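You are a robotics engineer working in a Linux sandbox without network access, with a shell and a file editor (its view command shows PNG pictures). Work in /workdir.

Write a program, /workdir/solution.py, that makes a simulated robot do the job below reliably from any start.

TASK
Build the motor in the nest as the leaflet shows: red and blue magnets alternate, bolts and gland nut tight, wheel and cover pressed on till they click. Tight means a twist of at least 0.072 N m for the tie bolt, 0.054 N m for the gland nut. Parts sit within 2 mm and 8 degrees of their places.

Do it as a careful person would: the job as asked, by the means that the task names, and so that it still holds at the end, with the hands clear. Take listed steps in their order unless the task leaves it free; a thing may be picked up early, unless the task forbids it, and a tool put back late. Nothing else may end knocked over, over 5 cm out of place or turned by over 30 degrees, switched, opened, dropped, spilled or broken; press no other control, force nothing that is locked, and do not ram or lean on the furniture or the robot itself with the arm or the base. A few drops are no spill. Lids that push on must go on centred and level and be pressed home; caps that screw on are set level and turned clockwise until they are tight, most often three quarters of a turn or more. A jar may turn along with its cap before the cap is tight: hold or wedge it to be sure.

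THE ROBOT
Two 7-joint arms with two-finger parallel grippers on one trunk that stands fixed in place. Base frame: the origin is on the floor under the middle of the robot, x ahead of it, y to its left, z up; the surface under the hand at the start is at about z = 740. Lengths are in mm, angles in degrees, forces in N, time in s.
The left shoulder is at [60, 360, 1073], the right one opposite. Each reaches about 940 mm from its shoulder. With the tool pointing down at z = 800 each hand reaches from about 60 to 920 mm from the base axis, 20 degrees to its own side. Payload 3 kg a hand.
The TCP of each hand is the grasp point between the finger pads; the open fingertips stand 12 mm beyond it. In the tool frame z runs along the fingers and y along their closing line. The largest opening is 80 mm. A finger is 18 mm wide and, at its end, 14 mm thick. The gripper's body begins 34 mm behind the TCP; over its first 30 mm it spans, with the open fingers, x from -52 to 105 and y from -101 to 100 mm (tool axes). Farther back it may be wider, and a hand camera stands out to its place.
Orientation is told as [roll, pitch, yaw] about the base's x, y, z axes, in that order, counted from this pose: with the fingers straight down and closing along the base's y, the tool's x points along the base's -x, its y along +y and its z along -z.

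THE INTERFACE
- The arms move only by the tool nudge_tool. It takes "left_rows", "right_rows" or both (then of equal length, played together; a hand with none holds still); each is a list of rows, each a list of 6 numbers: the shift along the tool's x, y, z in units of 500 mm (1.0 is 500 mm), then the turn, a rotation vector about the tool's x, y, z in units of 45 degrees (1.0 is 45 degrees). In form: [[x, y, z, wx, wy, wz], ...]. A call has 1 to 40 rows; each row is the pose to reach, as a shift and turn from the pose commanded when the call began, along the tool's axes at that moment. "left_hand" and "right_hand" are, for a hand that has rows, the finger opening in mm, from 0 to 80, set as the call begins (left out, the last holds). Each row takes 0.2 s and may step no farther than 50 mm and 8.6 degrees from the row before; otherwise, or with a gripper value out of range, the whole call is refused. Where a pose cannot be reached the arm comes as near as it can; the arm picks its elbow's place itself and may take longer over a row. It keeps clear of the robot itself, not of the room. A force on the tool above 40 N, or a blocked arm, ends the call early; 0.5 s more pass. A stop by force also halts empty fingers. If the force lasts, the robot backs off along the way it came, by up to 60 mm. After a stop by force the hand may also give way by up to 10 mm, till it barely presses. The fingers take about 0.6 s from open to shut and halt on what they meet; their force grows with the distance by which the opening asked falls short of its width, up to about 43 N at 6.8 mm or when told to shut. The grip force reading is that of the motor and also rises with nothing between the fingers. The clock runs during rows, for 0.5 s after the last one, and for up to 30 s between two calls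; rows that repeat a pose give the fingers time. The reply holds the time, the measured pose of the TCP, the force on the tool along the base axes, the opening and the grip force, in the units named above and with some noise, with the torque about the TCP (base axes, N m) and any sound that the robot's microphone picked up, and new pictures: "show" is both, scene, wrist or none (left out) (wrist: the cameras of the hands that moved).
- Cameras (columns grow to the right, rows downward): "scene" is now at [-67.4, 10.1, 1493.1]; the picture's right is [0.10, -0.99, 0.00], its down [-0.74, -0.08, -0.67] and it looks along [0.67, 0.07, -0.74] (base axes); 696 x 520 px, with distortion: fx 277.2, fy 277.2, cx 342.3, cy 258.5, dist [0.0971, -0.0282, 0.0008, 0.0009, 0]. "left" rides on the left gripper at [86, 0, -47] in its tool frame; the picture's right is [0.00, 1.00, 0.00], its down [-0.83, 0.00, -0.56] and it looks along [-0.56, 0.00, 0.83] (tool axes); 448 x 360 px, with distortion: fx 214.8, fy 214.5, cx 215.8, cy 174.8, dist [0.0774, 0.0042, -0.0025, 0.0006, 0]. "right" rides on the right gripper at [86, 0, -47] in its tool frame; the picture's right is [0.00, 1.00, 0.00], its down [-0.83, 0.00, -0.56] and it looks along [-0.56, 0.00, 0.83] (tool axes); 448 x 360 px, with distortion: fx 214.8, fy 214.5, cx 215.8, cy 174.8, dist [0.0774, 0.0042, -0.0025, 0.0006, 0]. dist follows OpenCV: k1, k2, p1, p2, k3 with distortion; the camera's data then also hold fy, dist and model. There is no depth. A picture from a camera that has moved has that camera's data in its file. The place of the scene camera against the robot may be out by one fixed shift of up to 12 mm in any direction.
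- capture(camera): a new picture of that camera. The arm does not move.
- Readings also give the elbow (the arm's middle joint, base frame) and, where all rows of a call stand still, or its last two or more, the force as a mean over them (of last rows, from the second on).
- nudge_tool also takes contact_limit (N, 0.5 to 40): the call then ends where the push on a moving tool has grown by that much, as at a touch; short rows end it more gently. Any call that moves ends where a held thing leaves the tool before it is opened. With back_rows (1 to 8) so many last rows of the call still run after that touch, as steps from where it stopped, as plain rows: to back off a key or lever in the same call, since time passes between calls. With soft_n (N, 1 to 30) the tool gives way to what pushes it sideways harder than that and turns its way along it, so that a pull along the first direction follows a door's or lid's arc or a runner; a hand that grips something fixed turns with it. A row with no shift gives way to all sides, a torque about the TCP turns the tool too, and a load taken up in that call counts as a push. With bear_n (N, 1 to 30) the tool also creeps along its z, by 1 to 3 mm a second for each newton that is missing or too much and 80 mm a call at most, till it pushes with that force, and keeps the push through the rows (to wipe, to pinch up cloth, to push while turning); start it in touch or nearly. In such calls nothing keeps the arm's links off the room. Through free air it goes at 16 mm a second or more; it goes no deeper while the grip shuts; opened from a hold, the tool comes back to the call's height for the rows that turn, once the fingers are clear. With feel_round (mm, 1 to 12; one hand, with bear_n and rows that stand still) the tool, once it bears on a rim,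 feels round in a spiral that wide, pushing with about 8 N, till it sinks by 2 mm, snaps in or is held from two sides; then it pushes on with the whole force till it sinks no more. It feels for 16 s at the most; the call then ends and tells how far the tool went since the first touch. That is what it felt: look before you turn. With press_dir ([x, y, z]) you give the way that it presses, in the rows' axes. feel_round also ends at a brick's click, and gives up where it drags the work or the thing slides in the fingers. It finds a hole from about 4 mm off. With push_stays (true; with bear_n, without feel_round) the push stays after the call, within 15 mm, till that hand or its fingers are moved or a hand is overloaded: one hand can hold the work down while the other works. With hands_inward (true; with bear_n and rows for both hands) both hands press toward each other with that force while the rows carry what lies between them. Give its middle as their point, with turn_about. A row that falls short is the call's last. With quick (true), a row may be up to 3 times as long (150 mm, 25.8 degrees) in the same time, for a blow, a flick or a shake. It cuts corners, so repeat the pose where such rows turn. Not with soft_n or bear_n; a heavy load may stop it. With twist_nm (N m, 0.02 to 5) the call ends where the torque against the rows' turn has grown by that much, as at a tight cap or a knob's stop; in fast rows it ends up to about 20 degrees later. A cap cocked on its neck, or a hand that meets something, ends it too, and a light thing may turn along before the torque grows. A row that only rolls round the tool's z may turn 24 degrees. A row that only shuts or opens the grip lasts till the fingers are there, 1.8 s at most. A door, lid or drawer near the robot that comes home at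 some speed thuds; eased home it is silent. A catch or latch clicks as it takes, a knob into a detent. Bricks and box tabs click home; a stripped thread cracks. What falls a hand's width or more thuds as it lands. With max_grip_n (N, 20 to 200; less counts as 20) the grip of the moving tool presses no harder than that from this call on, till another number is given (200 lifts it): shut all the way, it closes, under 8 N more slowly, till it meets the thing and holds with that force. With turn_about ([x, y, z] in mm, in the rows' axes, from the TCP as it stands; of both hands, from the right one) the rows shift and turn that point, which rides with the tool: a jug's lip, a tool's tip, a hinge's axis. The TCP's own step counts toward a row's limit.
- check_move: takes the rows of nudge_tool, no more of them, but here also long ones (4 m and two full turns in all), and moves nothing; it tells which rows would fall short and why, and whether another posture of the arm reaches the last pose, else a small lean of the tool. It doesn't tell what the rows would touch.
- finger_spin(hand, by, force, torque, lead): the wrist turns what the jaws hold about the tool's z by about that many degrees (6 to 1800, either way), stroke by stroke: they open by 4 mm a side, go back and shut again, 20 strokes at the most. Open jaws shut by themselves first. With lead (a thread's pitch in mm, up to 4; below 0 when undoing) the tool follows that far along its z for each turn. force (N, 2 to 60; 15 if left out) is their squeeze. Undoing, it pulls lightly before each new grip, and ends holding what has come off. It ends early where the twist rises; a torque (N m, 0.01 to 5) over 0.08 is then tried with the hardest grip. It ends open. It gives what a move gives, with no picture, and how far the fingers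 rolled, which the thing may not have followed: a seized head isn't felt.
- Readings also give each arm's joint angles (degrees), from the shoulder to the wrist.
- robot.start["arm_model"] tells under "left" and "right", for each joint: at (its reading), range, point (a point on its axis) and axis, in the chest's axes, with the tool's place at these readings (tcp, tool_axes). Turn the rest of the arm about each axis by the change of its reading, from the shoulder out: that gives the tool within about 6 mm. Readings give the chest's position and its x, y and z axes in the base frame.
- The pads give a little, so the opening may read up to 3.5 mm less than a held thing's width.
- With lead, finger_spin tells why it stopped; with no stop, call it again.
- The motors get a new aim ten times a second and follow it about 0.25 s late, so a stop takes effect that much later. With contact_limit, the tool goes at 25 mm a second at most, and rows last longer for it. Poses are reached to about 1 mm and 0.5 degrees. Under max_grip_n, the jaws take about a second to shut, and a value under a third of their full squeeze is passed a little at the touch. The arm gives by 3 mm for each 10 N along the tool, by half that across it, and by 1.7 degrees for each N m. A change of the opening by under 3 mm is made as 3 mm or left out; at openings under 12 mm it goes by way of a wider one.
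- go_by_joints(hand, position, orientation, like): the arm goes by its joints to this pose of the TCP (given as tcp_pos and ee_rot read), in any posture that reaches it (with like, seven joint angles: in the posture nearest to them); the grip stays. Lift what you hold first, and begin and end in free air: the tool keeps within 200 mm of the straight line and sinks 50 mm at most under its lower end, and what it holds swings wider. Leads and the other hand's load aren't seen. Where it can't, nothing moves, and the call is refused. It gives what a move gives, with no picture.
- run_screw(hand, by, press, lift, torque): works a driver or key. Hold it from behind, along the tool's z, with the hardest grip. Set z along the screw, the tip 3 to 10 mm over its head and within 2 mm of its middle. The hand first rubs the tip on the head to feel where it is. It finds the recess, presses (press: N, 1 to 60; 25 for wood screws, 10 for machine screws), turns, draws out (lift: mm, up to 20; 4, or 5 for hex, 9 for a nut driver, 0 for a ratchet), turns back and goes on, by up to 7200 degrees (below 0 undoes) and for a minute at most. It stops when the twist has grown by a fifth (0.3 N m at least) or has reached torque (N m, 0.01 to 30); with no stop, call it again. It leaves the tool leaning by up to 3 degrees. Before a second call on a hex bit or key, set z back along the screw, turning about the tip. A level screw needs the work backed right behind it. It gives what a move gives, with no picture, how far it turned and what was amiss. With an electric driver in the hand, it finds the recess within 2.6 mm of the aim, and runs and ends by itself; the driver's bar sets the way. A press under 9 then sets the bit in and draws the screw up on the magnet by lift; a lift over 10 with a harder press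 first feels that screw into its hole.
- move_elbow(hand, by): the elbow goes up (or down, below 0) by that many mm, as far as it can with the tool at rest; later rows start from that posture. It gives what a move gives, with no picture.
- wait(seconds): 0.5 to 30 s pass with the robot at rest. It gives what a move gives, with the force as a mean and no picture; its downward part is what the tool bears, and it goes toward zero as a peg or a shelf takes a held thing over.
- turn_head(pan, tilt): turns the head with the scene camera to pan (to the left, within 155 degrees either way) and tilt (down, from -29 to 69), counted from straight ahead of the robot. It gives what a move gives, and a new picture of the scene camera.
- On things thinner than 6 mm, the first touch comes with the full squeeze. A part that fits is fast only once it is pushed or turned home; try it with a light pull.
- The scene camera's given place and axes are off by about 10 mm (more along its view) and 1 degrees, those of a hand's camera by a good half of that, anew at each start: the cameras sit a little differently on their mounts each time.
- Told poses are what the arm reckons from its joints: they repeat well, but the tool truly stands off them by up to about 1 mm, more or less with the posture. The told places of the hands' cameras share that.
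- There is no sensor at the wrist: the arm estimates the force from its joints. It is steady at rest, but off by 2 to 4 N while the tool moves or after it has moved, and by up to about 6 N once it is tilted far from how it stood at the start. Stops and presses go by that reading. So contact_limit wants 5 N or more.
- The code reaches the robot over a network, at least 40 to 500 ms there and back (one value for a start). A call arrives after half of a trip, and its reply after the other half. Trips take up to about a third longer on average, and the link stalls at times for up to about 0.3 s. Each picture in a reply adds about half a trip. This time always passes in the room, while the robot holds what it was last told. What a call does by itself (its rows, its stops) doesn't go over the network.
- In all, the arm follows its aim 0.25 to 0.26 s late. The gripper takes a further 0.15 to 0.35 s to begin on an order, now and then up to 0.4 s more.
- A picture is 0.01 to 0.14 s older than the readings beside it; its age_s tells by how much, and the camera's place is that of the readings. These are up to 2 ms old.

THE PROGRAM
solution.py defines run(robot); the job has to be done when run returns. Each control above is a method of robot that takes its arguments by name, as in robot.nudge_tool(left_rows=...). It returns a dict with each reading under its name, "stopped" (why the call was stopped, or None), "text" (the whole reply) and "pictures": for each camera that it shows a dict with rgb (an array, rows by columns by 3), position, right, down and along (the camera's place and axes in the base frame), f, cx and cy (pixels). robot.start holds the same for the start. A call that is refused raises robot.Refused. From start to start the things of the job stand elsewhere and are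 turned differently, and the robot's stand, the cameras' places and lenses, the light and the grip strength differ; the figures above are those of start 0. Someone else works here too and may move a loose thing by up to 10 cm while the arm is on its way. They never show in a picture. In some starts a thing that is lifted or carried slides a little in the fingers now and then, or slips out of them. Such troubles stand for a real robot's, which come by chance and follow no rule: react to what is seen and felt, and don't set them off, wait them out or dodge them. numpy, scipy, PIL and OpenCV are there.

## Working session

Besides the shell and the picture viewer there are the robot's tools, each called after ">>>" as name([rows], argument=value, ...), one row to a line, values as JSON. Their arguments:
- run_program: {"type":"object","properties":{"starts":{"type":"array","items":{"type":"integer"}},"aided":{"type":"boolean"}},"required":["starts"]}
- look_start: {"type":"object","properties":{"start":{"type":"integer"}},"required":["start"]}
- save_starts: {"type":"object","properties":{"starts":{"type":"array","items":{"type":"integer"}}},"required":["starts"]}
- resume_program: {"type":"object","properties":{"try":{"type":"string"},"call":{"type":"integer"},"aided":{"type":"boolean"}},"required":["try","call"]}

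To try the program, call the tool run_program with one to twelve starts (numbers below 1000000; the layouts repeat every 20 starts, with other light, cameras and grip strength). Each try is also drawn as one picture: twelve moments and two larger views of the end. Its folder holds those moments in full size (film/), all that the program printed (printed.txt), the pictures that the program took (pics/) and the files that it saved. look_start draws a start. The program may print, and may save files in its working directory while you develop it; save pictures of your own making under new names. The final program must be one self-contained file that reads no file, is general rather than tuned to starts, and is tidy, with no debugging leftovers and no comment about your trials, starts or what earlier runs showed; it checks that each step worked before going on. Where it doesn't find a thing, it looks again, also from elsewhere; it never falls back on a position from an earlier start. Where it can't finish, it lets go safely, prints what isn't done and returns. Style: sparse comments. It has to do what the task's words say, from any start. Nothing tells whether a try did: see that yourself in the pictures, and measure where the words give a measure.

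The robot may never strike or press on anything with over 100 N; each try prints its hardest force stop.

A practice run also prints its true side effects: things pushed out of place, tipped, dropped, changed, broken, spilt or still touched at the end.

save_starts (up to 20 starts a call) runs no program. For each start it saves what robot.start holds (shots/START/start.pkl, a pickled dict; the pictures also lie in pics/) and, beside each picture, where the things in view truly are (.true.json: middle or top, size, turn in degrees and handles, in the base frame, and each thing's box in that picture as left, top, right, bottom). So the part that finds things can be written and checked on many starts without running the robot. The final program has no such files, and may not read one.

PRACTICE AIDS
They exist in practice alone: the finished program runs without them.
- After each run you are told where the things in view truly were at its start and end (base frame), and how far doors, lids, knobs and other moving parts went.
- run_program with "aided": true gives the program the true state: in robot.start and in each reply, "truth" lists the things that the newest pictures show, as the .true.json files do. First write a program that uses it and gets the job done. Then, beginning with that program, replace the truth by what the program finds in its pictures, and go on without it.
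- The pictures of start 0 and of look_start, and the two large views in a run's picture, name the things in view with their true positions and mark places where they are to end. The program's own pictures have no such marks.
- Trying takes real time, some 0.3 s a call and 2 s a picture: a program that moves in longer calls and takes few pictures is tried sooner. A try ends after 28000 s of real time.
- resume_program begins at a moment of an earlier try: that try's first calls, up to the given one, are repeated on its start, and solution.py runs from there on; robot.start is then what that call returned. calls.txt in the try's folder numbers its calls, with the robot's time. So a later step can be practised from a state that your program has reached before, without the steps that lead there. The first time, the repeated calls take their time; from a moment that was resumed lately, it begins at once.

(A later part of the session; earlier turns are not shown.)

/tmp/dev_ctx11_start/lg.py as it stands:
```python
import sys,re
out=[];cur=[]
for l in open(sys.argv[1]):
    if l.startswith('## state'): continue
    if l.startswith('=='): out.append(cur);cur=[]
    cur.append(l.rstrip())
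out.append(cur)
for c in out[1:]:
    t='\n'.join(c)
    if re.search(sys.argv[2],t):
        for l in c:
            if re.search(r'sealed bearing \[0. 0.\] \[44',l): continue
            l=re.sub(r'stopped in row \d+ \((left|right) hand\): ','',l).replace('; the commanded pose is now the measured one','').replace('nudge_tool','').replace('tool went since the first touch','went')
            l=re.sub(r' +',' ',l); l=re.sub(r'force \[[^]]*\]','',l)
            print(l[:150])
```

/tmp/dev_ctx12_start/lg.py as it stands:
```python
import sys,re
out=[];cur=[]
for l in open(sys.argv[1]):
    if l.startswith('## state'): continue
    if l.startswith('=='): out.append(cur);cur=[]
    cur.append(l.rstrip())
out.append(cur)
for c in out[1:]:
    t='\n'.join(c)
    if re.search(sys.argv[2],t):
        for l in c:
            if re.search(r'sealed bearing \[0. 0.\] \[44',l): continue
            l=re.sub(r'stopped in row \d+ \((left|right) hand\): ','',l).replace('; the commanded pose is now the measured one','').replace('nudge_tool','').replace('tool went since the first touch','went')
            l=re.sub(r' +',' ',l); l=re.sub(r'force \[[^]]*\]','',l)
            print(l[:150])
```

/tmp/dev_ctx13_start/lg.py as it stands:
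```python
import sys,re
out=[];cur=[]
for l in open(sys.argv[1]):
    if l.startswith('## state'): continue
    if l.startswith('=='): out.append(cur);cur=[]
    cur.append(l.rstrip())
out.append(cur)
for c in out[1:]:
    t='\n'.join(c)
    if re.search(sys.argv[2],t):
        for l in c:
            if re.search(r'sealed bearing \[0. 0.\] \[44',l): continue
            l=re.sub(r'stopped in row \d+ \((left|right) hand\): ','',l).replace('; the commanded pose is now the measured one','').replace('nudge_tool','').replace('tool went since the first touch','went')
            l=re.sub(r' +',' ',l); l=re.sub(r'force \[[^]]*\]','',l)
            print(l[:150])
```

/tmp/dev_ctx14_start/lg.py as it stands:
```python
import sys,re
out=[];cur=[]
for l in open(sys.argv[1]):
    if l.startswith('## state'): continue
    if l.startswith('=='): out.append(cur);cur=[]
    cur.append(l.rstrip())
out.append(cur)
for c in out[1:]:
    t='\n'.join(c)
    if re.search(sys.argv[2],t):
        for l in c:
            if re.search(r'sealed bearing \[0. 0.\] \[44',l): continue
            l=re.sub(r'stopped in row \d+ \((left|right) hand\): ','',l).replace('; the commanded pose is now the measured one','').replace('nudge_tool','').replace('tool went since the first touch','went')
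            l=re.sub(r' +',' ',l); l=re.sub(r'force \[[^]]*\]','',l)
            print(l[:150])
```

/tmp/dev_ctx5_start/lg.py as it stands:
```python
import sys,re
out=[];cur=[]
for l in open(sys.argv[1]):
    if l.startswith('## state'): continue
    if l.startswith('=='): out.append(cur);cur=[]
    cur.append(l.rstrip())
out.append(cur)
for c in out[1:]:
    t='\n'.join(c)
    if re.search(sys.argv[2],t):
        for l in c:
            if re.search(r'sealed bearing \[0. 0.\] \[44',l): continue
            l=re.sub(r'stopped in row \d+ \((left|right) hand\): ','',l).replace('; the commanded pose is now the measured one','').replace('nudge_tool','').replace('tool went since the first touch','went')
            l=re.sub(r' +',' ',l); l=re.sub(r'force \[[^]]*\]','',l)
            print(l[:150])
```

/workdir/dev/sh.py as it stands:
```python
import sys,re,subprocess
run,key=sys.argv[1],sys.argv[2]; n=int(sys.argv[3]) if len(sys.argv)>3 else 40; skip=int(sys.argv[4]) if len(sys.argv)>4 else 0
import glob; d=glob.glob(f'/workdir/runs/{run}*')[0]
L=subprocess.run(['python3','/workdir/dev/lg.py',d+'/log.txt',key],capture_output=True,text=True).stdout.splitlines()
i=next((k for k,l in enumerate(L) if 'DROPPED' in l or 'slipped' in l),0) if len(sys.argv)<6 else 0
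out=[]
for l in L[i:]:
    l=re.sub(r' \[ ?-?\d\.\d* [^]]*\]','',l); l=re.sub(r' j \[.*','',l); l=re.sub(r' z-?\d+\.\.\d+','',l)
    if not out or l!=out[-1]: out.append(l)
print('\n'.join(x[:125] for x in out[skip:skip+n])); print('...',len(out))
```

```bash
cd /workdir/dev; python3 sh.py 041_start380 '== fit hall board' 24; python3 sh.py 041_start393 '== fit hall board' 24
```

```text
DROPPED hall board row 3 of 20 at (-30.0,-254.9,37.0 y-0.1 t0.3)
 confirm v580 False 0.23 (-38.2,-307.2,17.0 y-0.4 t0.1) TRUE[-41, -291, 16] y-112 t40
 confirm v580 True 0.69 (-135.5,-226.1,0.8 y-0.1 t0.1) TRUE[-137, -226, 16] y174 t0
 confirm v580 True 0.74 (10.2,-230.6,0.1 y-0.1 t0.4) TRUE[10, -231, 8] y20 t0
 recognise v582 799 0.32 (-40.8,-290.6,15.8 y-24.1 t151.3) TRUE[-41, -291, 16] y-112 t40
 recognise v589 963 0.36 (-40.8,-290.0,18.5 y-62.2 t152.3) TRUE[-41, -291, 16] y-112 t40
 FOUND hall board (-40.8,-290.0,18.5 y-152.2 t152.3) TRUE[-41, -291, 16] y-112 t40
 confirm v597 True 0.31 (-40.2,-290.6,17.1 y26.7 t27.7) TRUE[-41, -291, 16] y-112 t40
 confirm v598 True 0.33 (-39.6,-290.7,17.2 y25.8 t27.7) TRUE[-41, -291, 16] y-112 t40
 confirm v598 True 0.31 (-39.9,-290.6,16.9 y26.0 t27.7) TRUE[-41, -291, 16] y-112 t40
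 [601 ] row 1 (right): the force on the tool passed its limit at 40 N (the readings are from after the stop)
the hall board was not gripped well
 confirm v604 False 0.29 (-38.7,-289.7,16.9 y30.7 t27.7) TRUE[-39, -291, 15] y-133 t37
the hall board is not where it was
 confirm v608 False 0.27 (-37.1,-311.9,16.9 y0.3 t0.1) TRUE[-39, -291, 15] y-133 t37
 confirm v608 True 0.72 (18.3,-393.3,0.2 y-0.1 t0.1) TRUE[18, -394, 5] y12 t0
 confirm v608 True 0.71 (-135.6,-226.2,0.7 y-0.1 t0.1) TRUE[-137, -226, 16] y174 t0
 confirm v608 True 0.74 (10.0,-230.7,-0.2 y-0.1 t0.3) TRUE[10, -231, 8] y20 t0
 recognise v610 730 0.44 (-39.0,-291.6,13.2 y-124.9 t145.6) TRUE[-39, -291, 15] y-133 t37
 FOUND hall board (-38.8,-292.5,11.9 y-34.9 t34.4) TRUE[-39, -291, 15] y-133 t37
 confirm v614 True 0.55 (-38.4,-292.8,11.5 y-35.5 t34.3) TRUE[-39, -291, 15] y-133 t37
 confirm v615 True 0.42 (-38.4,-292.7,11.4 y-35.1 t34.7) TRUE[-39, -291, 15] y-133 t37
 confirm v615 True 0.48 (-38.6,-292.9,11.6 y-35.2 t34.7) TRUE[-39, -291, 15] y-133 t37
 gripped right (0.2,-0.3,9.8 y130.0 t145.0) lean 5 cost 17 gap 39.6
... 59
DROPPED hall board row 3 of 20 at (-30.0,-254.8,37.2 y-0.4 t0.6)
 confirm v411 False 0.23 (-37.6,-307.0,16.7 y-1.2 t0.0) TRUE[-41, -295, 17] y-115 t41
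 confirm v411 True 0.8 (24.0,-235.9,0.7 y-0.1 t0.1) TRUE[25, -237, 5] y23 t0
 recognise v413 686 0.36 (-39.3,-297.3,12.7 y87.1 t44.4) TRUE[-41, -295, 17] y-115 t41
 FOUND hall board (-39.9,-296.3,13.8 y-92.9 t135.6) TRUE[-41, -295, 17] y-115 t41
 confirm v417 True 0.42 (-40.2,-295.2,13.7 y-88.3 t135.8) TRUE[-41, -295, 17] y-115 t41
 confirm v418 True 0.59 (-40.3,-295.6,13.8 y-89.4 t135.8) TRUE[-41, -295, 17] y-115 t41
 confirm v418 True 0.48 (-40.5,-295.3,14.2 y-88.7 t135.8) TRUE[-41, -295, 17] y-115 t41
 gripped right (-2.0,1.1,-7.4 y-30.0 t45.0) lean 3 cost 10 gap 39.5
 held v424 0.46 leans 75.0 61.0 (-219.9,-94.1,122.3 y125.3 t64.3) TRUE[-221, -97, 122] y-25 t115
 gripped left (0.3,0.2,8.5 y-150.0 t179.8) lean 64 cost 31 gap 39.5
 HANDED (-220.0,-94.0,122.3 y125.2 t64.3)
 in hand v437 0.37 0 load (0.3,0.5,136.3 y0.3 t0.5) TRUE[0, 0, 134] y-162 t178
 [439 ] row 1 (left): touch
 lowered to 7.9 (-0.0,1.2,126.4 y-0.2 t0.5) 
 [442 ] the left went: [-2.8, 1.8, -6.1] | row 4 (left): it sank and bears again, or is held from two sides
 lowered to 1.5 (-1.9,2.3,120.0 y-0.2 t0.8) 
 MISSED
 in hand v446 0.38 0 load (0.7,1.0,135.7 y0.2 t1.0) TRUE[1, 1, 134] y-162 t178
 [448 ] row 1 (left): touch
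 lowered to 7.9 (-1.2,0.9,126.0 y0.2 t0.3) 
 lowered to 2.3 (-1.1,0.9,120.4 y-0.1 t0.4) 
 [452 ] the left went: [-6.2, -0.1, -0.4]
 MISSED
... 55
```

```bash
cd /workdir/dev; ls; wc -l v*.py; ls ../runs | tail -30
```

```text
base.py
dv.py
e1.py
ed.py
fix16.pkl
h_dev.py
h_log.py
lay.py
layouts.pkl
leaflets.pkl
lg.py
meas.py
mk.py
nests.pkl
old
qcal.py
rc.py
rl.py
sh.py
sheet.py
survey.pkl
survey2.pkl
t1.py
t2.py
t3.py
t4.py
t5.py
t6.py
t7.py
t8.py
t9.py
tally.py
v1_geom.py
v2_parts.py
v3_arm.py
v4_bench.py
v5_sight.py
v6_plans.py
v7_hands.py
v8_job.py
x.py
x1.py
x2.py
x3.py
x4.py
x5.py
x6.py
x7.py
   473 v1_geom.py
   130 v2_parts.py
   277 v3_arm.py
   152 v4_bench.py
   383 v5_sight.py
   221 v6_plans.py
   172 v7_hands.py
   299 v8_job.py
  2107 total
038_start367
038_start370
038_start372
038_start375
039_start400
039_start401
039_start402
039_start403
039_start404
039_start405
039_start406
039_start407
039_start408
039_start409
039_start410
039_start411
040_start406
040_start411
041_start380
041_start381
041_start383
041_start384
041_start386
041_start388
041_start389
041_start393
041_start394
041_start396
041_start397
041_start399
```

```bash
cd /workdir/dev; cat v7_hands.py
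```

```text
# ---------------------------------------------------------------- taking things

class Hands(Planner):
    def study(self, arm, part, T):
        """Looks at the part from beside the pose T; false if it has turned out to lie otherwise than was thought."""
        before = part.pose
        self.send_home(self.other(arm))
        view = self.look(arm, self.viewpoint(arm, self.face(part), self.sideways(arm, T), 115, 22, part), 80)
        if not self.confirm(part, [view], 7):
            part.lost = True
            raise Trouble(f"the {part.name} is not where it was")
        if part.home is not None and part.plug and part.oriented:
            self.orient(part, [view])
        moved = untwist(inv(before) @ part.pose)
        return view if np.linalg.norm(moved[:3]) < 3.5 and np.linalg.norm(moved[3:]) < 8 else None

    def pick(self, part, plan):
        """Looks from the side and from just above, then grips the part; false if the plan has to be made anew."""
        arm, part.pose = plan.arm, plan.pose
        side_view = self.study(arm, part, plan.pose @ plan.grasp)
        if side_view is None:
            return False
        T = part.pose @ plan.grasp
        clear = self.rise(spread([T], fingers(round(plan.opening)).skin(5)), 10, 9)[0]
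        view = self.look(arm, arm.drawn_in(shifted(T, z=max(clear, 12)), 0), min(80, plan.opening + 16))
        if not (self.confirm(part, [view], 3, keep=True) and self.confirm(part, [side_view, view], 3)):
            part.lost = True
            raise Trouble(f"the {part.name} is not where it was")
        T = part.pose @ plan.grasp
        way = unit(UP - T[2, 1] * T[:3, 1])
        arm.move(shifted(T, *way * (arm.target[2, 3] - T[2, 3])), gap=plan.opening, rest=3)
        self.close_on(part, part.pose, plan)
        return True

    def close_on(self, part, at, plan):
        arm, hold, T = plan.arm, plan.hold, at @ plan.grasp
        for _ in range(2):
            arm.move(T, contact_limit=10, rest=2)
            if np.linalg.norm((arm.tool - T)[:3, 3]) < 2.5 or np.linalg.norm(arm.force) > 8:
                break
        if np.linalg.norm((arm.tool - T)[:3, 3]) > 2.5:
            raise Trouble(f"the fingers were stopped short of the {part.name}")
        shallow = (inv(plan.grasp) @ hold.frame)[2, 3] > 10.5
        for deeper in (0, 0.5 if shallow else 1.8):
            if deeper:
                arm.move(arm.target @ pose(z=deeper), rest=2)
            off = untwist(inv(T) @ arm.tool)
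            stopped = arm.grip(0, rest=4) and arm.move(shifted(arm.target, z=0.5), gap=0, rest=4)
            gap = arm.gap
            if not stopped and max(1.0, hold.width - 4) < gap < hold.width + 2.5:
                arm.part, arm.hold, part.pose = part, hold, None
                arm.grasp = arm.taken = plan.grasp @ twist(off * (1, 0, 1, 0, 1, 0))
                return
            arm.grip(hold.girth + 8)
            if not (hold.width < gap < hold.girth + 1 or shallow and gap < 1):
                break
        raise Trouble(f"the {part.name} was not gripped well")

    def let_go(self, arm, at=None):
        part, arm.part = arm.part, None
        part.pose = arm.load if at is None else at
        for _ in range(3):
            if not arm.grip(arm.hold.girth + 7, rest=4):
                break

    def set_aside(self, arm):
        """Sets the held part down, as flat as the hand can lay it, on a free place that either hand can get at."""
        part, now = arm.part, arm.load
        leans = np.array([pose(pitch=p) @ DOWN for p in np.arange(-44, 44.1, 0.5)])
        lowest, middle = (spread(leans @ inv(arm.grasp), points)[..., 2].min(1) for points in (part.shape.points, [part.shape.middle]))
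        tips, body = (spread(leans, points)[..., 2].min(1) for points in (fingers(round(arm.hold.girth + 7)).points, HAND_SKIN))
        spares = np.max([0 * lowest, lowest - tips + 0.5, lowest - body + 5], 0)
        flattest = np.argmin(middle - lowest + 2 * spares)
        level, spare = shifted(leans[flattest], z=-lowest[flattest]) @ inv(arm.grasp), spares[flattest]
        level = shifted(level, *-apply(level, part.shape.middle)[:2])
        spots = lattice(420, 20) + (530, self.nest[1, 3], TABLE)
        spots = spots[(spots[:, 0] > 380) & (spots[:, 0] < 720)]
        room = np.vstack([Shape(Slab(Disc(r), z, z)).skin(20) for r, z in ((min(85, part.shape.radius + 22), 1), (75, 44), (115, 55))])
        spots = spots[self.rise(spots[:, None] + room, 14, 1) <= 0]
        way = np.linalg.norm(spots - now[:3, 3], axis=1) + np.linalg.norm(spots - self.nest[:3, 3], axis=1)
        places = np.array([pose(*spot, yaw) @ level for spot in spots[np.argsort(way)[:25]] for yaw in range(0, 360, 30)])
        T = pose(z=spare) @ places @ arm.grasp
        cost = (np.repeat(np.sort(way)[:25], 12) / 40 + arm.strain(T) + self.crowding(arm, T)
                + 0.02 * np.abs(arm.swing(T) - arm.swing(arm.tool)))
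        cost[self.rise(spread(places, part.shape.skin(8)), 12, -1) > 0] = np.inf
        if not np.isfinite(cost.min()):
            raise Trouble(f"there is no room to set the {part.name} down")
        T = T[cost.argmin()]
        self.travel(arm, shifted(T, z=8), rest=1)
        arm.move(shifted(T, z=-1), contact_limit=7, rest=2)
        self.let_go(arm, places[cost.argmin()])
        unsteady = spare > 4 or abs(wrap(tilt_of(level), 90)) > 4 or part.slender and abs(level[2, 2]) > 0.5
        part.lost = unsteady or not part.oriented

    def hand_over(self, arm):
        """The other hand takes the part over in the air, in a hold from which it can go in; false if it cannot."""
        part, other = arm.part, self.other(arm)
        for (grasp, plan), turn in itertools.product(self.meetings(arm, part, arm.grasp, arm.hold)[:60], (50, -50, 0)):
            A, B = plan.pose @ grasp, plan.pose @ plan.grasp
            askance, behind = (B @ pose(z=-110, yaw=yaw) for yaw in (turn * part.slender, 0))
            if (np.isfinite(other.strain(askance)) and self.rise(other.body([askance]), 20, 18, part)[0] <= 0
                    and all(a.posture(T) is not None for a, T in ((arm, A), (other, B), (other, behind), (other, askance)))
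                    and hand_gap(A, arm.gap, self.route(other, askance, 80), 80).min() > 25):
                break
        else:
            return False
        arm.grasp = arm.taken = grasp
        self.travel(arm, A, rest=2)
        try:
            views = [self.look(other, askance, 80)]
            other.move(behind, gap=plan.opening)
            other.move(B @ pose(z=-35), step=20, rest=3, show=True)
            views.append(other.view())
            arm.grip(None, rest=1)
            seen = self.sight_held(arm, views)
            other.move(seen @ plan.grasp @ pose(z=-25), rest=2)
            self.close_on(part, seen, plan)
        except Trouble:
            self.back_away(other)
            raise
        self.let_go(arm)
        part.pose = None
        self.back_away(arm)
        return True

    def back_away(self, arm):
        arm.move(arm.target @ pose(z=-40), step=10)
        arm.move(arm.drawn_in(arm.target @ pose(z=-100)))
        self.send_home(arm)

    def sight_held(self, arm, views):
        """The pose of the part in this hand, as the other hand's views show it."""
        shape, hand = arm.part.shape, hand_at(arm.tool, arm.gap)
        turns = [arm.tool @ pose(pitch=a) @ inv(arm.grasp) for a in range(-12, 13, 4)]
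        T = scan(views, shape, turns, lattice(5, 1.0, range(-5, 6)), hand)[0][1]
        fits = [settle(views, shape, P, (1.5, 1.5, 1.5, 2, 2, 2), hand) for P in (arm.load, T)]
        fit = fits[fits[1].score > fits[0].score + 0.04]
        return fit.pose if fit.score > 0.25 else arm.load

    def fetch(self, part):
        """Gets the part into a hand that can put it in, and returns that arm."""
        for _ in range(6):
            if part.lost:
                self.find(part)
            if not part.oriented:
                part.oriented = self.orient(part, self.look_round(part.middle, 150, 4, part))
            picks = self.picks(part)
            plan = self.direct_plan(part, picks)
            if plan is None or plan.cost > 14:
                picks = self.picks(part, True)
                plan = self.direct_plan(part, picks)
            if plan and part.oriented and plan.cost < max(22, picks[0].cost + 6):
                if self.pick(part, plan):
                    return plan.arm
                continue
            if not picks:
                break
            if part.slender or min(map(tilt_of, self.guises(part))) > 25:
                takeovers = {arm: self.takeovers(self.other(arm), part) for arm in self.arms}
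                passing = [p for p in picks if takeovers[p.arm]][:300]
                plan = next((p for p in passing if any(pairings(part, p.grasp, p.hold, takeovers[p.arm]))), picks[0])
                if self.pick(part, plan):
                    arm = self.other(plan.arm) if self.hand_over(plan.arm) else plan.arm
                    if part.oriented and arm is not plan.arm:
                        return arm
                    self.set_aside(arm)
            elif self.pick(part, picks[0]):
                self.set_aside(picks[0].arm)
        part.lost = part.pose is not None
        raise Trouble(f"no hand can get at the {part.name}")
```

```bash
cd /workdir/dev; cat v5_sight.py
```

```text
# ---------------------------------------------------------------- seeing

LEVELS = (2, 4.5, 7, 10, 14, *range(18, 160, 4))


def attitudes(part, cloud, upright):
    """The turns in which to try the part on a cloud."""
    period = part.plug[1] if part.plug else part.period
    level = [pose(yaw=a) for a in range(0, period or 1, 10)]
    if upright:
        return level
    offsets = cloud - cloud.mean(0)
    x, y, z = np.linalg.eigh(offsets.T @ offsets)[1][:, -1]
    along, slope = np.degrees(np.arctan2(y, x)), np.degrees(np.arccos(np.clip(z, -1, 1)))
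    axes = [(along + a, 88.2 if part.shape is BOLT else 90) for a in range(0, 180 if part.flips else 360, 12)]
    axes += [(along, slope), (along + 180, 180 - slope)]
    tilts = (20, 45, 68) if part.slender else (25, 55)
    axes += [(a, tilt) for a in range(0, 360, 30) for tilt in tilts + tuple(180 - t for t in tilts if not part.flips)]
    turns = [pose(yaw=a, pitch=tilt) @ pose(yaw=spin) for a, tilt in axes
             for spin in range(0, period or 1, 90 if tilt == 90 or period > 90 else 30)]
    return turns + level + ([] if part.flips else [R @ pose(roll=180) for R in level])


class Sight(Bench):
    def find_nest(self):
        """A first place for the nest, from the pale fixtures on the green mat in the scene camera's picture."""
        g = lattice(450, 6.0)
        tops = np.max([np.where(s.outline.outside(g) < -3, s.z1, 0) for shape in FIXTURES for s in shape.slabs], 0)
        gap = np.min([s.outline.outside(g) for shape in FIXTURES for s in shape.slabs], 0)
        pale, green = (g + tops[:, None] * UP)[tops > 0][::4], g[(gap > 8) & (gap < 30) & (g[:, 0] < 60)][::8]
        shifts = lattice(260, 5.0) + (640, 50, TABLE)
        for pan, tilt in ((0, 48), (12, 42), (-12, 54)):
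            view = View(self.robot.turn_head(pan=pan, tilt=tilt)["pictures"]["scene"])
            red = view.tint[..., 0] - np.median(sample(view.tint[..., 0], view.project(shifts[None, ::7])))
            red, found = np.clip(red / 0.25, 0, 1), []
            for yaw in range(-12, 13, 3):
                on, off = (sample(red, view.project(shifts[:, None] + apply(pose(yaw=yaw), p))).mean(1) for p in (pale, green))
                found.append(((on - off).max(), *shifts[(on - off).argmax()], yaw))
            score, *place = max(found)
            if score > 0.45:
                return pose(*place)
        raise Trouble("the nest is not in sight")

    def find_leaflet(self, views):
        """Its foot is where none of the views shows the mat."""
        step, g = 4.0, lattice(520, 4.0)
        bare = np.zeros(len(g), bool)
        for view in views:
            uv = view.project(apply(self.nest, g))
            bare |= (sample(view.bare, uv) > 0.5) & view.within(uv)
        bare = bare.reshape(261, 261).T.astype(np.float32)
        inside, outside = (box(200 + d, 210 + d, 200).rim(12)[0] for d in (-4, 4))
        shifts, found = lattice(200, step)[:, :2] + (220, 0), []
        for yaw in range(-30, 31, 2):
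            a, b = (sample(bare, (shifts[:, None] + p[p[:, 0] < 120] @ pose(yaw=yaw)[:2, :2].T) / step + 130).mean(1)
                    for p in (outside, inside))
            found.append(((a - b).max(), *shifts[(a - b).argmax()], 0, yaw))
        score, *place = max(found)
        if score > 0.4:
            self.leaflet = self.nest @ pose(*place)

    def on_bench(self, points):
        x, y, _ = np.moveaxis(apply(inv(self.nest), points), -1, 0)
        return (x > -335) & (x < 400) & (np.abs(y) < 628)

    def strangers(self, view):
        """For each pixel: 1 where something unknown shows, -1 on the bare mat or a bare fixture, 0 where it is not told."""
        fixtures = [(shape, self.nest) for shape in FIXTURES]
        known = view.outline(self.things()[len(FIXTURES):] + view.blockers + self.props(), 2)
        known |= view.outline([(NEST_PLATE, self.nest)], 2) & ~view.outline([(Shape(NEST.slabs[1]), self.nest)], -2)
        near, within = view.outline(fixtures, 3), view.outline(fixtures, -2) & ~known
        uv = np.mgrid[:view.size[1]:4, :view.size[0]:4][::-1].transpose(1, 2, 0) + 1.5
        known |= ~np.kron(self.on_bench(view.on_level(uv, TABLE)).reshape(uv.shape[:2]), np.ones((4, 4), bool))
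        bare = ~known & ~near
        mat = np.median(view.tint[bare], 0) if bare.sum() > 3000 else np.array([-0.25, -0.2])
        pale = np.median(view.tint[within], 0) - mat if within.sum() > 300 else np.array([0.3, -0.07])
        off = view.tint - mat
        off -= (near * np.clip(off @ pale / (pale @ pale), 0, 1.1))[..., None] * pale
        return np.where(known, 0, np.where(np.linalg.norm(off, axis=2) > 0.135, 1, -1)).astype(np.int8)

    def lumps(self, views, centre, span, step, heights):
        """Clouds of points, largest first, at which the views agree that something unknown stands."""
        points = lattice(span, step, heights) + (*centre[:2], TABLE)
        masks = [cv2.dilate(self.strangers(view).astype(np.float32), np.ones((2, 2))) for view in views]

        def votes(q):
            return np.array([sample(mask, uv) * view.within(uv) for mask, view, uv in
                             ((m, v, v.project(q)) for m, v in zip(masks, views))])

        kept = np.concatenate([(votes(q) > 0.4).sum(0) >= 2 for q in np.array_split(points, 20)]) & self.on_bench(points)
        things = self.things() + self.props()
        for shape, T in things:
            kept[kept] = shape.distance(apply(inv(T), points[kept])) > 1
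        q = points[kept]
        vote = votes(q)
        for row, view in zip(vote, views):
            row[row != 0] *= unhidden(q[row != 0], view.camera[:3, 3], things)
        kept[kept] = (vote > 0.4).sum(0) >= 2 + 3 * (vote < -0.6).sum(0)
        side = int(np.sqrt(len(points) / len(heights)))
        labels, count = ndimage.label(kept.reshape(side, side, -1), np.ones((3, 3, 3)))
        clouds = [points[kept][labels.ravel()[kept] == i + 1] for i in range(count)]
        return sorted(clouds, key=len, reverse=True)

    def overview(self, arm, height=300):
        """Pictures of this arm's half of the bench."""
        self.send_home(self.other(arm))
        views = []
        for x, y, turn in ((-200, 130, 0), (-200, 400, 0), (60, 420, 0), (80, 130, 0), (-30, 330, -90), (-30, 250, 90)):
            T = pose(*apply(self.nest, (x, arm.sign * y, height)), turn * arm.sign) @ DOWN
            views.append(self.look(arm, arm.drawn_in(T, 12), 80))
        return views

    def calibrate(self, arm):
        """Finds how the hand's camera sits, and the nest as this arm sees it; returns an overview."""
        self.send_home(self.other(arm))
        views = []
        for turn, height, ahead, tip in ((0, 230, -60, 0), (0, 160, -15, 0), (95, 160, -15, 0), (-80, 160, -15, 0),
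                                         (-80, 175, -15, 20), (-80, 175, -15, -18), (-170, 160, -15, 0), (-170, 215, 20, 0)):
            centre = pose(*self.nest[:2, 3], TABLE + 40, arm.bearing(self.nest) + arm.sign * turn)
            views.append(self.look(arm, arm.drawn_in(centre @ pose(pitch=tip) @ pose(ahead, 0, height - 40) @ DOWN), 80))
            if len(views) == 1 and arm is self.arms[0]:
                self.nest = scan(views, NEST, [self.nest], lattice(66, 2.0), blur=1.6)[0][1]
        marks = np.array([(0, 0, 40), (40, 40, 40), (-40, 40, 40), (0, -40, 40)])
        seen = [view.project(apply(scan([view], NEST, [self.nest], lattice(26, 2.0), blur=1.6)[0][1], marks)) for view in views]
        sigma = np.array([6, 6, 6, 0.8, 0.8, 0.8, 20, 20, 0.7, 3])

        def place(x, view):
            return inv(view.told @ twist(x[:6])) @ self.nest @ pose(*x[6:])

        def misfit(x):
            return np.concatenate([(v.pixels(apply(place(x, v), marks)) - uv).ravel() / 2 for v, uv in zip(views, seen)]
                                  + [x / sigma])

        first = least_squares(misfit, np.zeros(10), loss="cauchy").x
        first = refine(views, NEST, place, np.zeros(10), sigma / 4, (), (7, 5, 4, 3, 2), first, 0.15).x
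        overview = self.overview(arm)
        fit = refine(views + overview, NEST, place, np.zeros(10), sigma / 4, (), (3, 2, 1.5, 1.5), first, 0.15)
        if fit.score < 0.4:
            raise Trouble(f"the {arm.side} camera could not be checked against the nest")
        arm.fix, found = twist(fit.x[:6]), self.nest @ pose(*fit.x[6:])
        if arm is self.arms[0]:
            self.nest = shifted(found, z=TABLE - found[2, 3])
        change = self.nest[:3, 3] - found[:3, 3]
        arm.shift, arm.bias = arm.shift + change, arm.bias - change
        for view in overview:
            view.correct(arm.fix, change)
        return overview

    def look_round(self, point, height, count, *without):
        """Views of the point from up to four sides, by the arm that is best placed."""
        arm = min(self.arms, key=lambda a: np.linalg.norm(a.shoulder - point) + 0.15 * np.linalg.norm(a.tool[:3, 3] - point))
        self.send_home(self.other(arm))
        facing = arm.bearing(pose(*point))
        return [self.look(arm, self.viewpoint(arm, point, facing + arm.sign * turn, height, 22, *without), 80)
                for turn in ((0, -90, -170, 85) if count < 4 else (85, 0, -90, -170))[:count]]

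    def recognise(self, part, views, cloud, upright):
        """The pose at the cloud in which the part matches the views best."""
        centre, others = cloud.mean(0), self.around(cloud.mean(0), part)
        masks = [self.strangers(view) for view in views]
        blobs = [view.outline([(Shape(Slab(hull(cloud), cloud[:, 2].min(), cloud[:, 2].max())), np.eye(4))], 3) & (mask > 0)
                 for view, mask in zip(views, masks)]

        def worth(score, T):
            skin = apply(T, part.shape.skin(4))
            buried = np.any([skin[:, 2] < TABLE - 3] + [shape.distance(apply(inv(T), skin)) < -2 for shape, T in others], 0)
            shown = np.concatenate([view.outline([(part.shape, T)], 2)[blob] for view, blob in zip(views, blobs)])
            unsupported = max(TABLE - skin[:, 2].min(), -self.rise(skin[None], 3, 0, part)[0])
            return (score * (1 if upright else min(1, 0.2 + shown.sum() / max(1, len(shown))))
                    - buried.mean() - np.clip(0.06 * (unsupported - 2.5), 0, 0.3))

        def tumbled(T):
            fit = settle(views, part.shape, T, (2, 2, 2, 8, 8, 8), others, windows=(5, 4, 3, 2, 1.5, 1.5))
            fit.score -= 0.16 if part.shape is WASHER else 0.06
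            return fit

        poses = np.array([pose(*centre) @ R @ pose(*-part.shape.core) for R in attitudes(part, cloud, upright)])
        poses[:, 2, 3] += TABLE - spread(poses, part.shape.points)[..., 2].min(1)
        ups = self.rise(spread(poses, part.shape.skin(6)), -2, 0, part)
        poses = [*poses, *(shifted(T, z=up) for T, up in zip(poses, ups) if up > 1.5)]
        found = scan(views, part.shape, poses, lattice(24 if upright else 10, 1.5), others)
        found = [T for _, T in sorted(found[:200], key=lambda pair: -worth(*pair))]
        resting = [T for T in found if abs(wrap(tilt_of(T), 90)) < 2][:2 if upright else 6]
        fits = [settle(views, part.shape, T, (2, 2, 0.2, 0.6, 0.6, 5), others) for T in resting]
        if not upright:
            fits += [tumbled(T) for T in found[:6]]
            best = max(fits, key=lambda fit: worth(fit.score, fit.pose)).pose
            for T in (best, best @ part.flip):
                spins = [T @ pose(yaw=a) for a in range(0, part.plug[1] if part.plug else part.period or 1, 10)]
                fits.append(tumbled(scan(views, part.shape, spins, lattice(2, 1, range(-2, 3)), others)[0][1]))
        most = max(1, *(fit.count for fit in fits))
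        for fit in fits:
            fit.score = worth(min(fit.score, 0.3 + (fit.score - 0.3) * fit.count / most), fit.pose)
        best = max(fits, key=lambda fit: fit.score)
        told = np.concatenate([mask[view.outline([(part.shape, best.pose)])] for view, mask in zip(views, masks)])
        best.score *= min(1, 3 * (told > 0).sum() / max(30, (told != 0).sum()), 1 if upright else len(cloud) / 25)
        return best

    def examine(self, cloud):
        """Views from close by of a thing that may lie anyhow, and its cloud as they show it."""
        for _ in range(2):
            centre = cloud.mean(0)
            views = self.look_round(centre, 150, 3)
            cloud = max(self.lumps(views, centre, 90, 2.5, LEVELS) or [cloud],
                        key=lambda near: np.exp(-np.linalg.norm(near - centre, axis=1) / 15).sum())
            if np.linalg.norm(cloud.mean(0) - centre) < 25:
                break
        return views, cloud

    def identify(self, parts, clouds, views, upright):
        """Looks at one cloud after another till each of the parts has turned up; returns those that have not."""
        fits, best = [], []
        for cloud in clouds:
            try:
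                close, cloud = (self.look_round(np.r_[cloud.mean(0)[:2], TABLE + 15], 200, 2), cloud) if upright else self.examine(cloud)
            except Trouble:
                continue
            fits.append([(self.recognise(part, close, cloud, upright), close) for part in parts])
            scores = np.array([[fit.score for fit, _ in row] for row in fits])
            best = [(parts[j], *fits[i][j]) for i, j in zip(*linear_sum_assignment(scores, True))
                    if scores[i, j] > (0.36 if upright else 0.28)]
            if len(best) == len(parts) and min(fit.score for _, fit, _ in best) > 0.5:
                break
        for part, fit, _ in best:
            part.pose, part.lost = fit.pose, False
        for part, _, close in best:
            if part.plug:
                part.oriented = upright
                part.oriented = self.orient(part, close + views)
        return [part for part in parts if part.pose is None or part.lost]

    def orient(self, part, views):
        """Turns the part's pose to where its white connector shows; false if the views do not tell. A board that shows none
        lies upside down."""
        middle, period = part.plug
        spot = np.array([(0, y, z) for y in (-4, 0, 4) for z in (-2, 2)]) + middle
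        others = [(Shape(part.shape.slabs[0]), part.pose), *self.around(part.middle, part)]
        flips = [np.eye(4)] if part.oriented else [np.eye(4), part.flip]

        def shine(T):
            rgb = np.vstack([view.colours(apply(T, spot), others, view.image) for view in views])
            return max(1.0, np.median(2 * rgb[:, 0] - rgb[:, 1])) if len(rgb) > 3 else 0.0

        faces = sorted((max((part.pose @ pose(yaw=turn) @ F for F in flips), key=shine) for turn in range(0, 360, period)), key=shine)
        least, *_, second, first = map(shine, faces)
        sure = first > (1.25 * second + 4 if least else 1.8 * second + 10)
        if sure:
            part.pose = faces[-1]
        elif least and part.shape is BOARD and not part.oriented:
            part.pose = faces[-1] @ part.flip
        return sure

    def redness(self, views, points):
        """Well over 0 where these points look red, well under 0 where they look blue."""
        tints = np.vstack([view.colours(points, (), view.tint) for view in views])
        return float(np.median(tints @ (1, -1))) if len(tints) else 0.0

    def in_slot(self, magnet, views):
        """Whether the magnet's end shows in its colour, flush with the rotor."""
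        rotor = self.parts["rotor"].pose
        grey = apply(rotor, [(*c, 77.3) for d in (8, 9, 10) for c in corners(d)])
        end = apply(self.goal(magnet), [(x, 0, 30.3) for x in range(-3, 4)])
        views = [view for view in views if unhidden(end[3:4], view.camera[:3, 3], [(Shape(*ROTOR.slabs[-2:]), rotor)])[0]]
        return bool(views) and (self.redness(views, end) - self.redness(views, grey) - 0.05) * magnet.colour > 0.25

    def uncovered(self, part, views):
        """Whether the part is the washer, and the bearing, whose rim looks like it, shows bare."""
        if part.shape is not WASHER:
            return False
        bearing = self.parts["rear bearing"]
        others = self.around(bearing.middle, part, bearing)
        return settle(views, INNER_RACE, bearing.pose, (0.5,) * 6, others, windows=(2, 1.5)).score > 0.38

    def follow(self, part, views, others, span=21):
        """Corrects the pose of a part in the motor, which may have been pushed a little, or turned within the span."""
        turns = [part.pose @ pose(yaw=a) for a in (range(-span, span + 1, 3) if part.shape is ROTOR else (0,))]
        found = scan(views, part.shape, turns, lattice(1, 0.5), others)
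        T = max(found, key=lambda f: f[0] - 0.001 * abs(yaw_of(inv(part.pose) @ f[1])))[1]
        fit = settle(views, part.shape, T, (0.4, 0.4, 0.3, 0.5, 0.5, 2), others, windows=(3, 2, 1.5, 1.5))
        if fit.score > 0.3 and fit.count > 60:
            part.pose = shifted(fit.pose, z=part.pose[2, 3] - fit.pose[2, 3])

    def survey(self):
        self.stand_back()
        self.nest = self.find_nest()
        views = [view for arm in self.arms for view in self.calibrate(arm)]
        self.find_leaflet(views)
        for part in self.parts.values():
            part.pose = None if part.home is None else self.nest @ part.home
        missing = [part for part in self.parts.values() if part.pose is None]
        for height in (None, 340, 270):
            views = [view for arm in self.arms for view in self.overview(arm, height)] if height else views
            clouds = self.lumps(views, self.nest[:3, 3], 640, 4, (3, 9, 16, 26, 40, 56, 72))[:len(missing) + 5]
            clouds[:len(missing)] = sorted(clouds[:len(missing)], key=lambda cloud: cloud[0, 1])
            missing = self.identify(missing, clouds, views, height != 270)
            if not missing:
                return
        raise Trouble(f"the {missing[0].name} was not found")

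    def find(self, part):
        """Looks for a lost part: round where it was last, then all over the bench."""
        last = part.pose
        middle = apply(last, part.shape.middle)
        try:
            views = self.look_round(np.r_[middle[:2], TABLE + 20], 210, 4, part)
            for place in (part.seat, part.home):
                seated = place is part.seat
                part.pose = last if place is None else self.goal(part) if seated else self.nest @ place
                if place is None or np.linalg.norm((part.middle - middle)[:2]) > 70 or seated and self.uncovered(part, views):
                    continue
                if self.in_slot(part, views) if seated and part.shape is MAGNET else self.confirm(part, views, 3, 0.5):
                    part.lost = False
                    return
            for other in self.parts.values():
                loose = other.home is None and other.pose is not None and not (other.fitted or other.lost)
                if loose and np.linalg.norm((other.middle - middle)[:2]) < 130 and not self.confirm(other, views, 7, keep=True):
                    other.lost = True
                    self.find(other)
            for span, step, height in ((150, 2.5, 0), (640, 4, 300), (640, 4, 260)):
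                part.pose = None
                if height:
                    views = [view for arm in self.arms for view in self.overview(arm, height)]
                clouds = self.lumps(views, self.nest[:3, 3] if height else middle, span, step,
                                    LEVELS[:5] + LEVELS[5:21:2] if height else LEVELS)
                if not self.identify([part], clouds[:5], views, False):
                    return
        finally:
            part.pose = last if part.lost else part.pose
        raise Trouble(f"the {part.name} was not found")

    def face(self, part):
        """The point of the part to aim the camera at."""
        points = apply(part.pose, part.shape.points)
        return np.r_[part.middle[:2], max(part.middle[2], points[:, 2].max() - 20)]

    def confirm(self, part, views, span, least=0.3, keep=False):
        """Corrects the part's pose from the views; false if they do not show it within the span. With keep, the pose
        stays, and a part that other things hide passes."""
        others = self.around(part.middle, part)
        lying = 45 < tilt_of(part.pose) < 135
        cornered = lying or part.period and part.shape.radius > 20
        turns = np.arange(-(span // 3), span // 3 + 1) * span / 2.5 if cornered and span > 3 else (0,)
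        foot = part.middle if tilt_of(part.pose) > 45 else part.pose[:3, 3]
        poses = [about(foot, a * UP) @ part.pose for a in turns]
        T = scan(views, part.shape, poses, lattice(span, 1.0), others, silhouette=4 * (lying and part.shape is BOLT))[0][1]
        fit = settle(views, part.shape, T, (1.5, 1.5, 0.5, 0.6, 0.6, 3), others, windows=(3, 2, 1.5, 1.5))
        if fit.score > least and not keep:
            part.pose = fit.pose
        return fit.score > least or keep and fit.count < 30

    def check_grasp(self, arm, view, doubt=False):
        """Corrects the grasp for what the part has moved in the fingers; false if the view does not show it there."""
        shape, others = arm.part.shape, self.around(arm.load[:3, 3])

        def fitted(grasp, sigma):
            fit = refine([view], shape, lambda x, _: inv(view.camera) @ view.tool @ twist(x) @ inv(grasp), np.zeros(6), sigma,
                         others, (3, 2, 1.5, 1.5), slack=0.15)
            fit.pose = grasp @ inv(twist(fit.x))
            return fit

        tight, pads = (0.25, 0.3, 1.0, 0.7, 1.2, 0.5), lattice(8, 4)[:, [0, 2, 1]] + (0, 0, 3.5)
        fits = [fitted(arm.grasp, tight)]
        if doubt or fits[0].score < 0.4:
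            for pitches, aside, most, sigma in ((range(-45, 46, 3), 12, 6, (1, 0.3, 1, 0.7, 2, 0.5)), ((0,), 0, 1, tight)):
                turns = [view.tool @ pose(pitch=a) @ inv(arm.taken) for a in pitches]
                slides = np.array([(x, 0, z) for x in range(-aside, aside + 1) for z in range(-5, 32)]) @ view.tool[:3, :3].T
                grasps = [inv(T) @ view.tool for _, T in scan([view], shape, turns, slides, others)[:most]]
                fits += [fitted(G, sigma) for G in grasps if shape.distance(apply(G, pads)).min() < 0.5]

        def worth(fit):
            moved = np.abs(untwist(inv(arm.taken) @ fit.pose))
            tipped = min(0.012 * moved[4], 0.08 + 0.002 * moved[4]) * (1 + (fit.score < 0.55))
            price = 0.06 * (fit is not fits[0]) + 0.02 * min(5, moved[0]) + tipped
            return fit.score * min(1, fit.count / max(1, fits[0].count)) ** 0.5 - price

        best = max(fits, key=worth)
        old, new = (apply(inv(G), shape.points) for G in (arm.grasp, best.pose))
        moved = (np.linalg.norm(new - old, axis=1) > 1 + 0.008 * np.linalg.norm(old, axis=1)).any()
        if worth(best) > 0.25 and (moved or doubt):
            arm.grasp = best.pose
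        return worth(best) > 0.25
```

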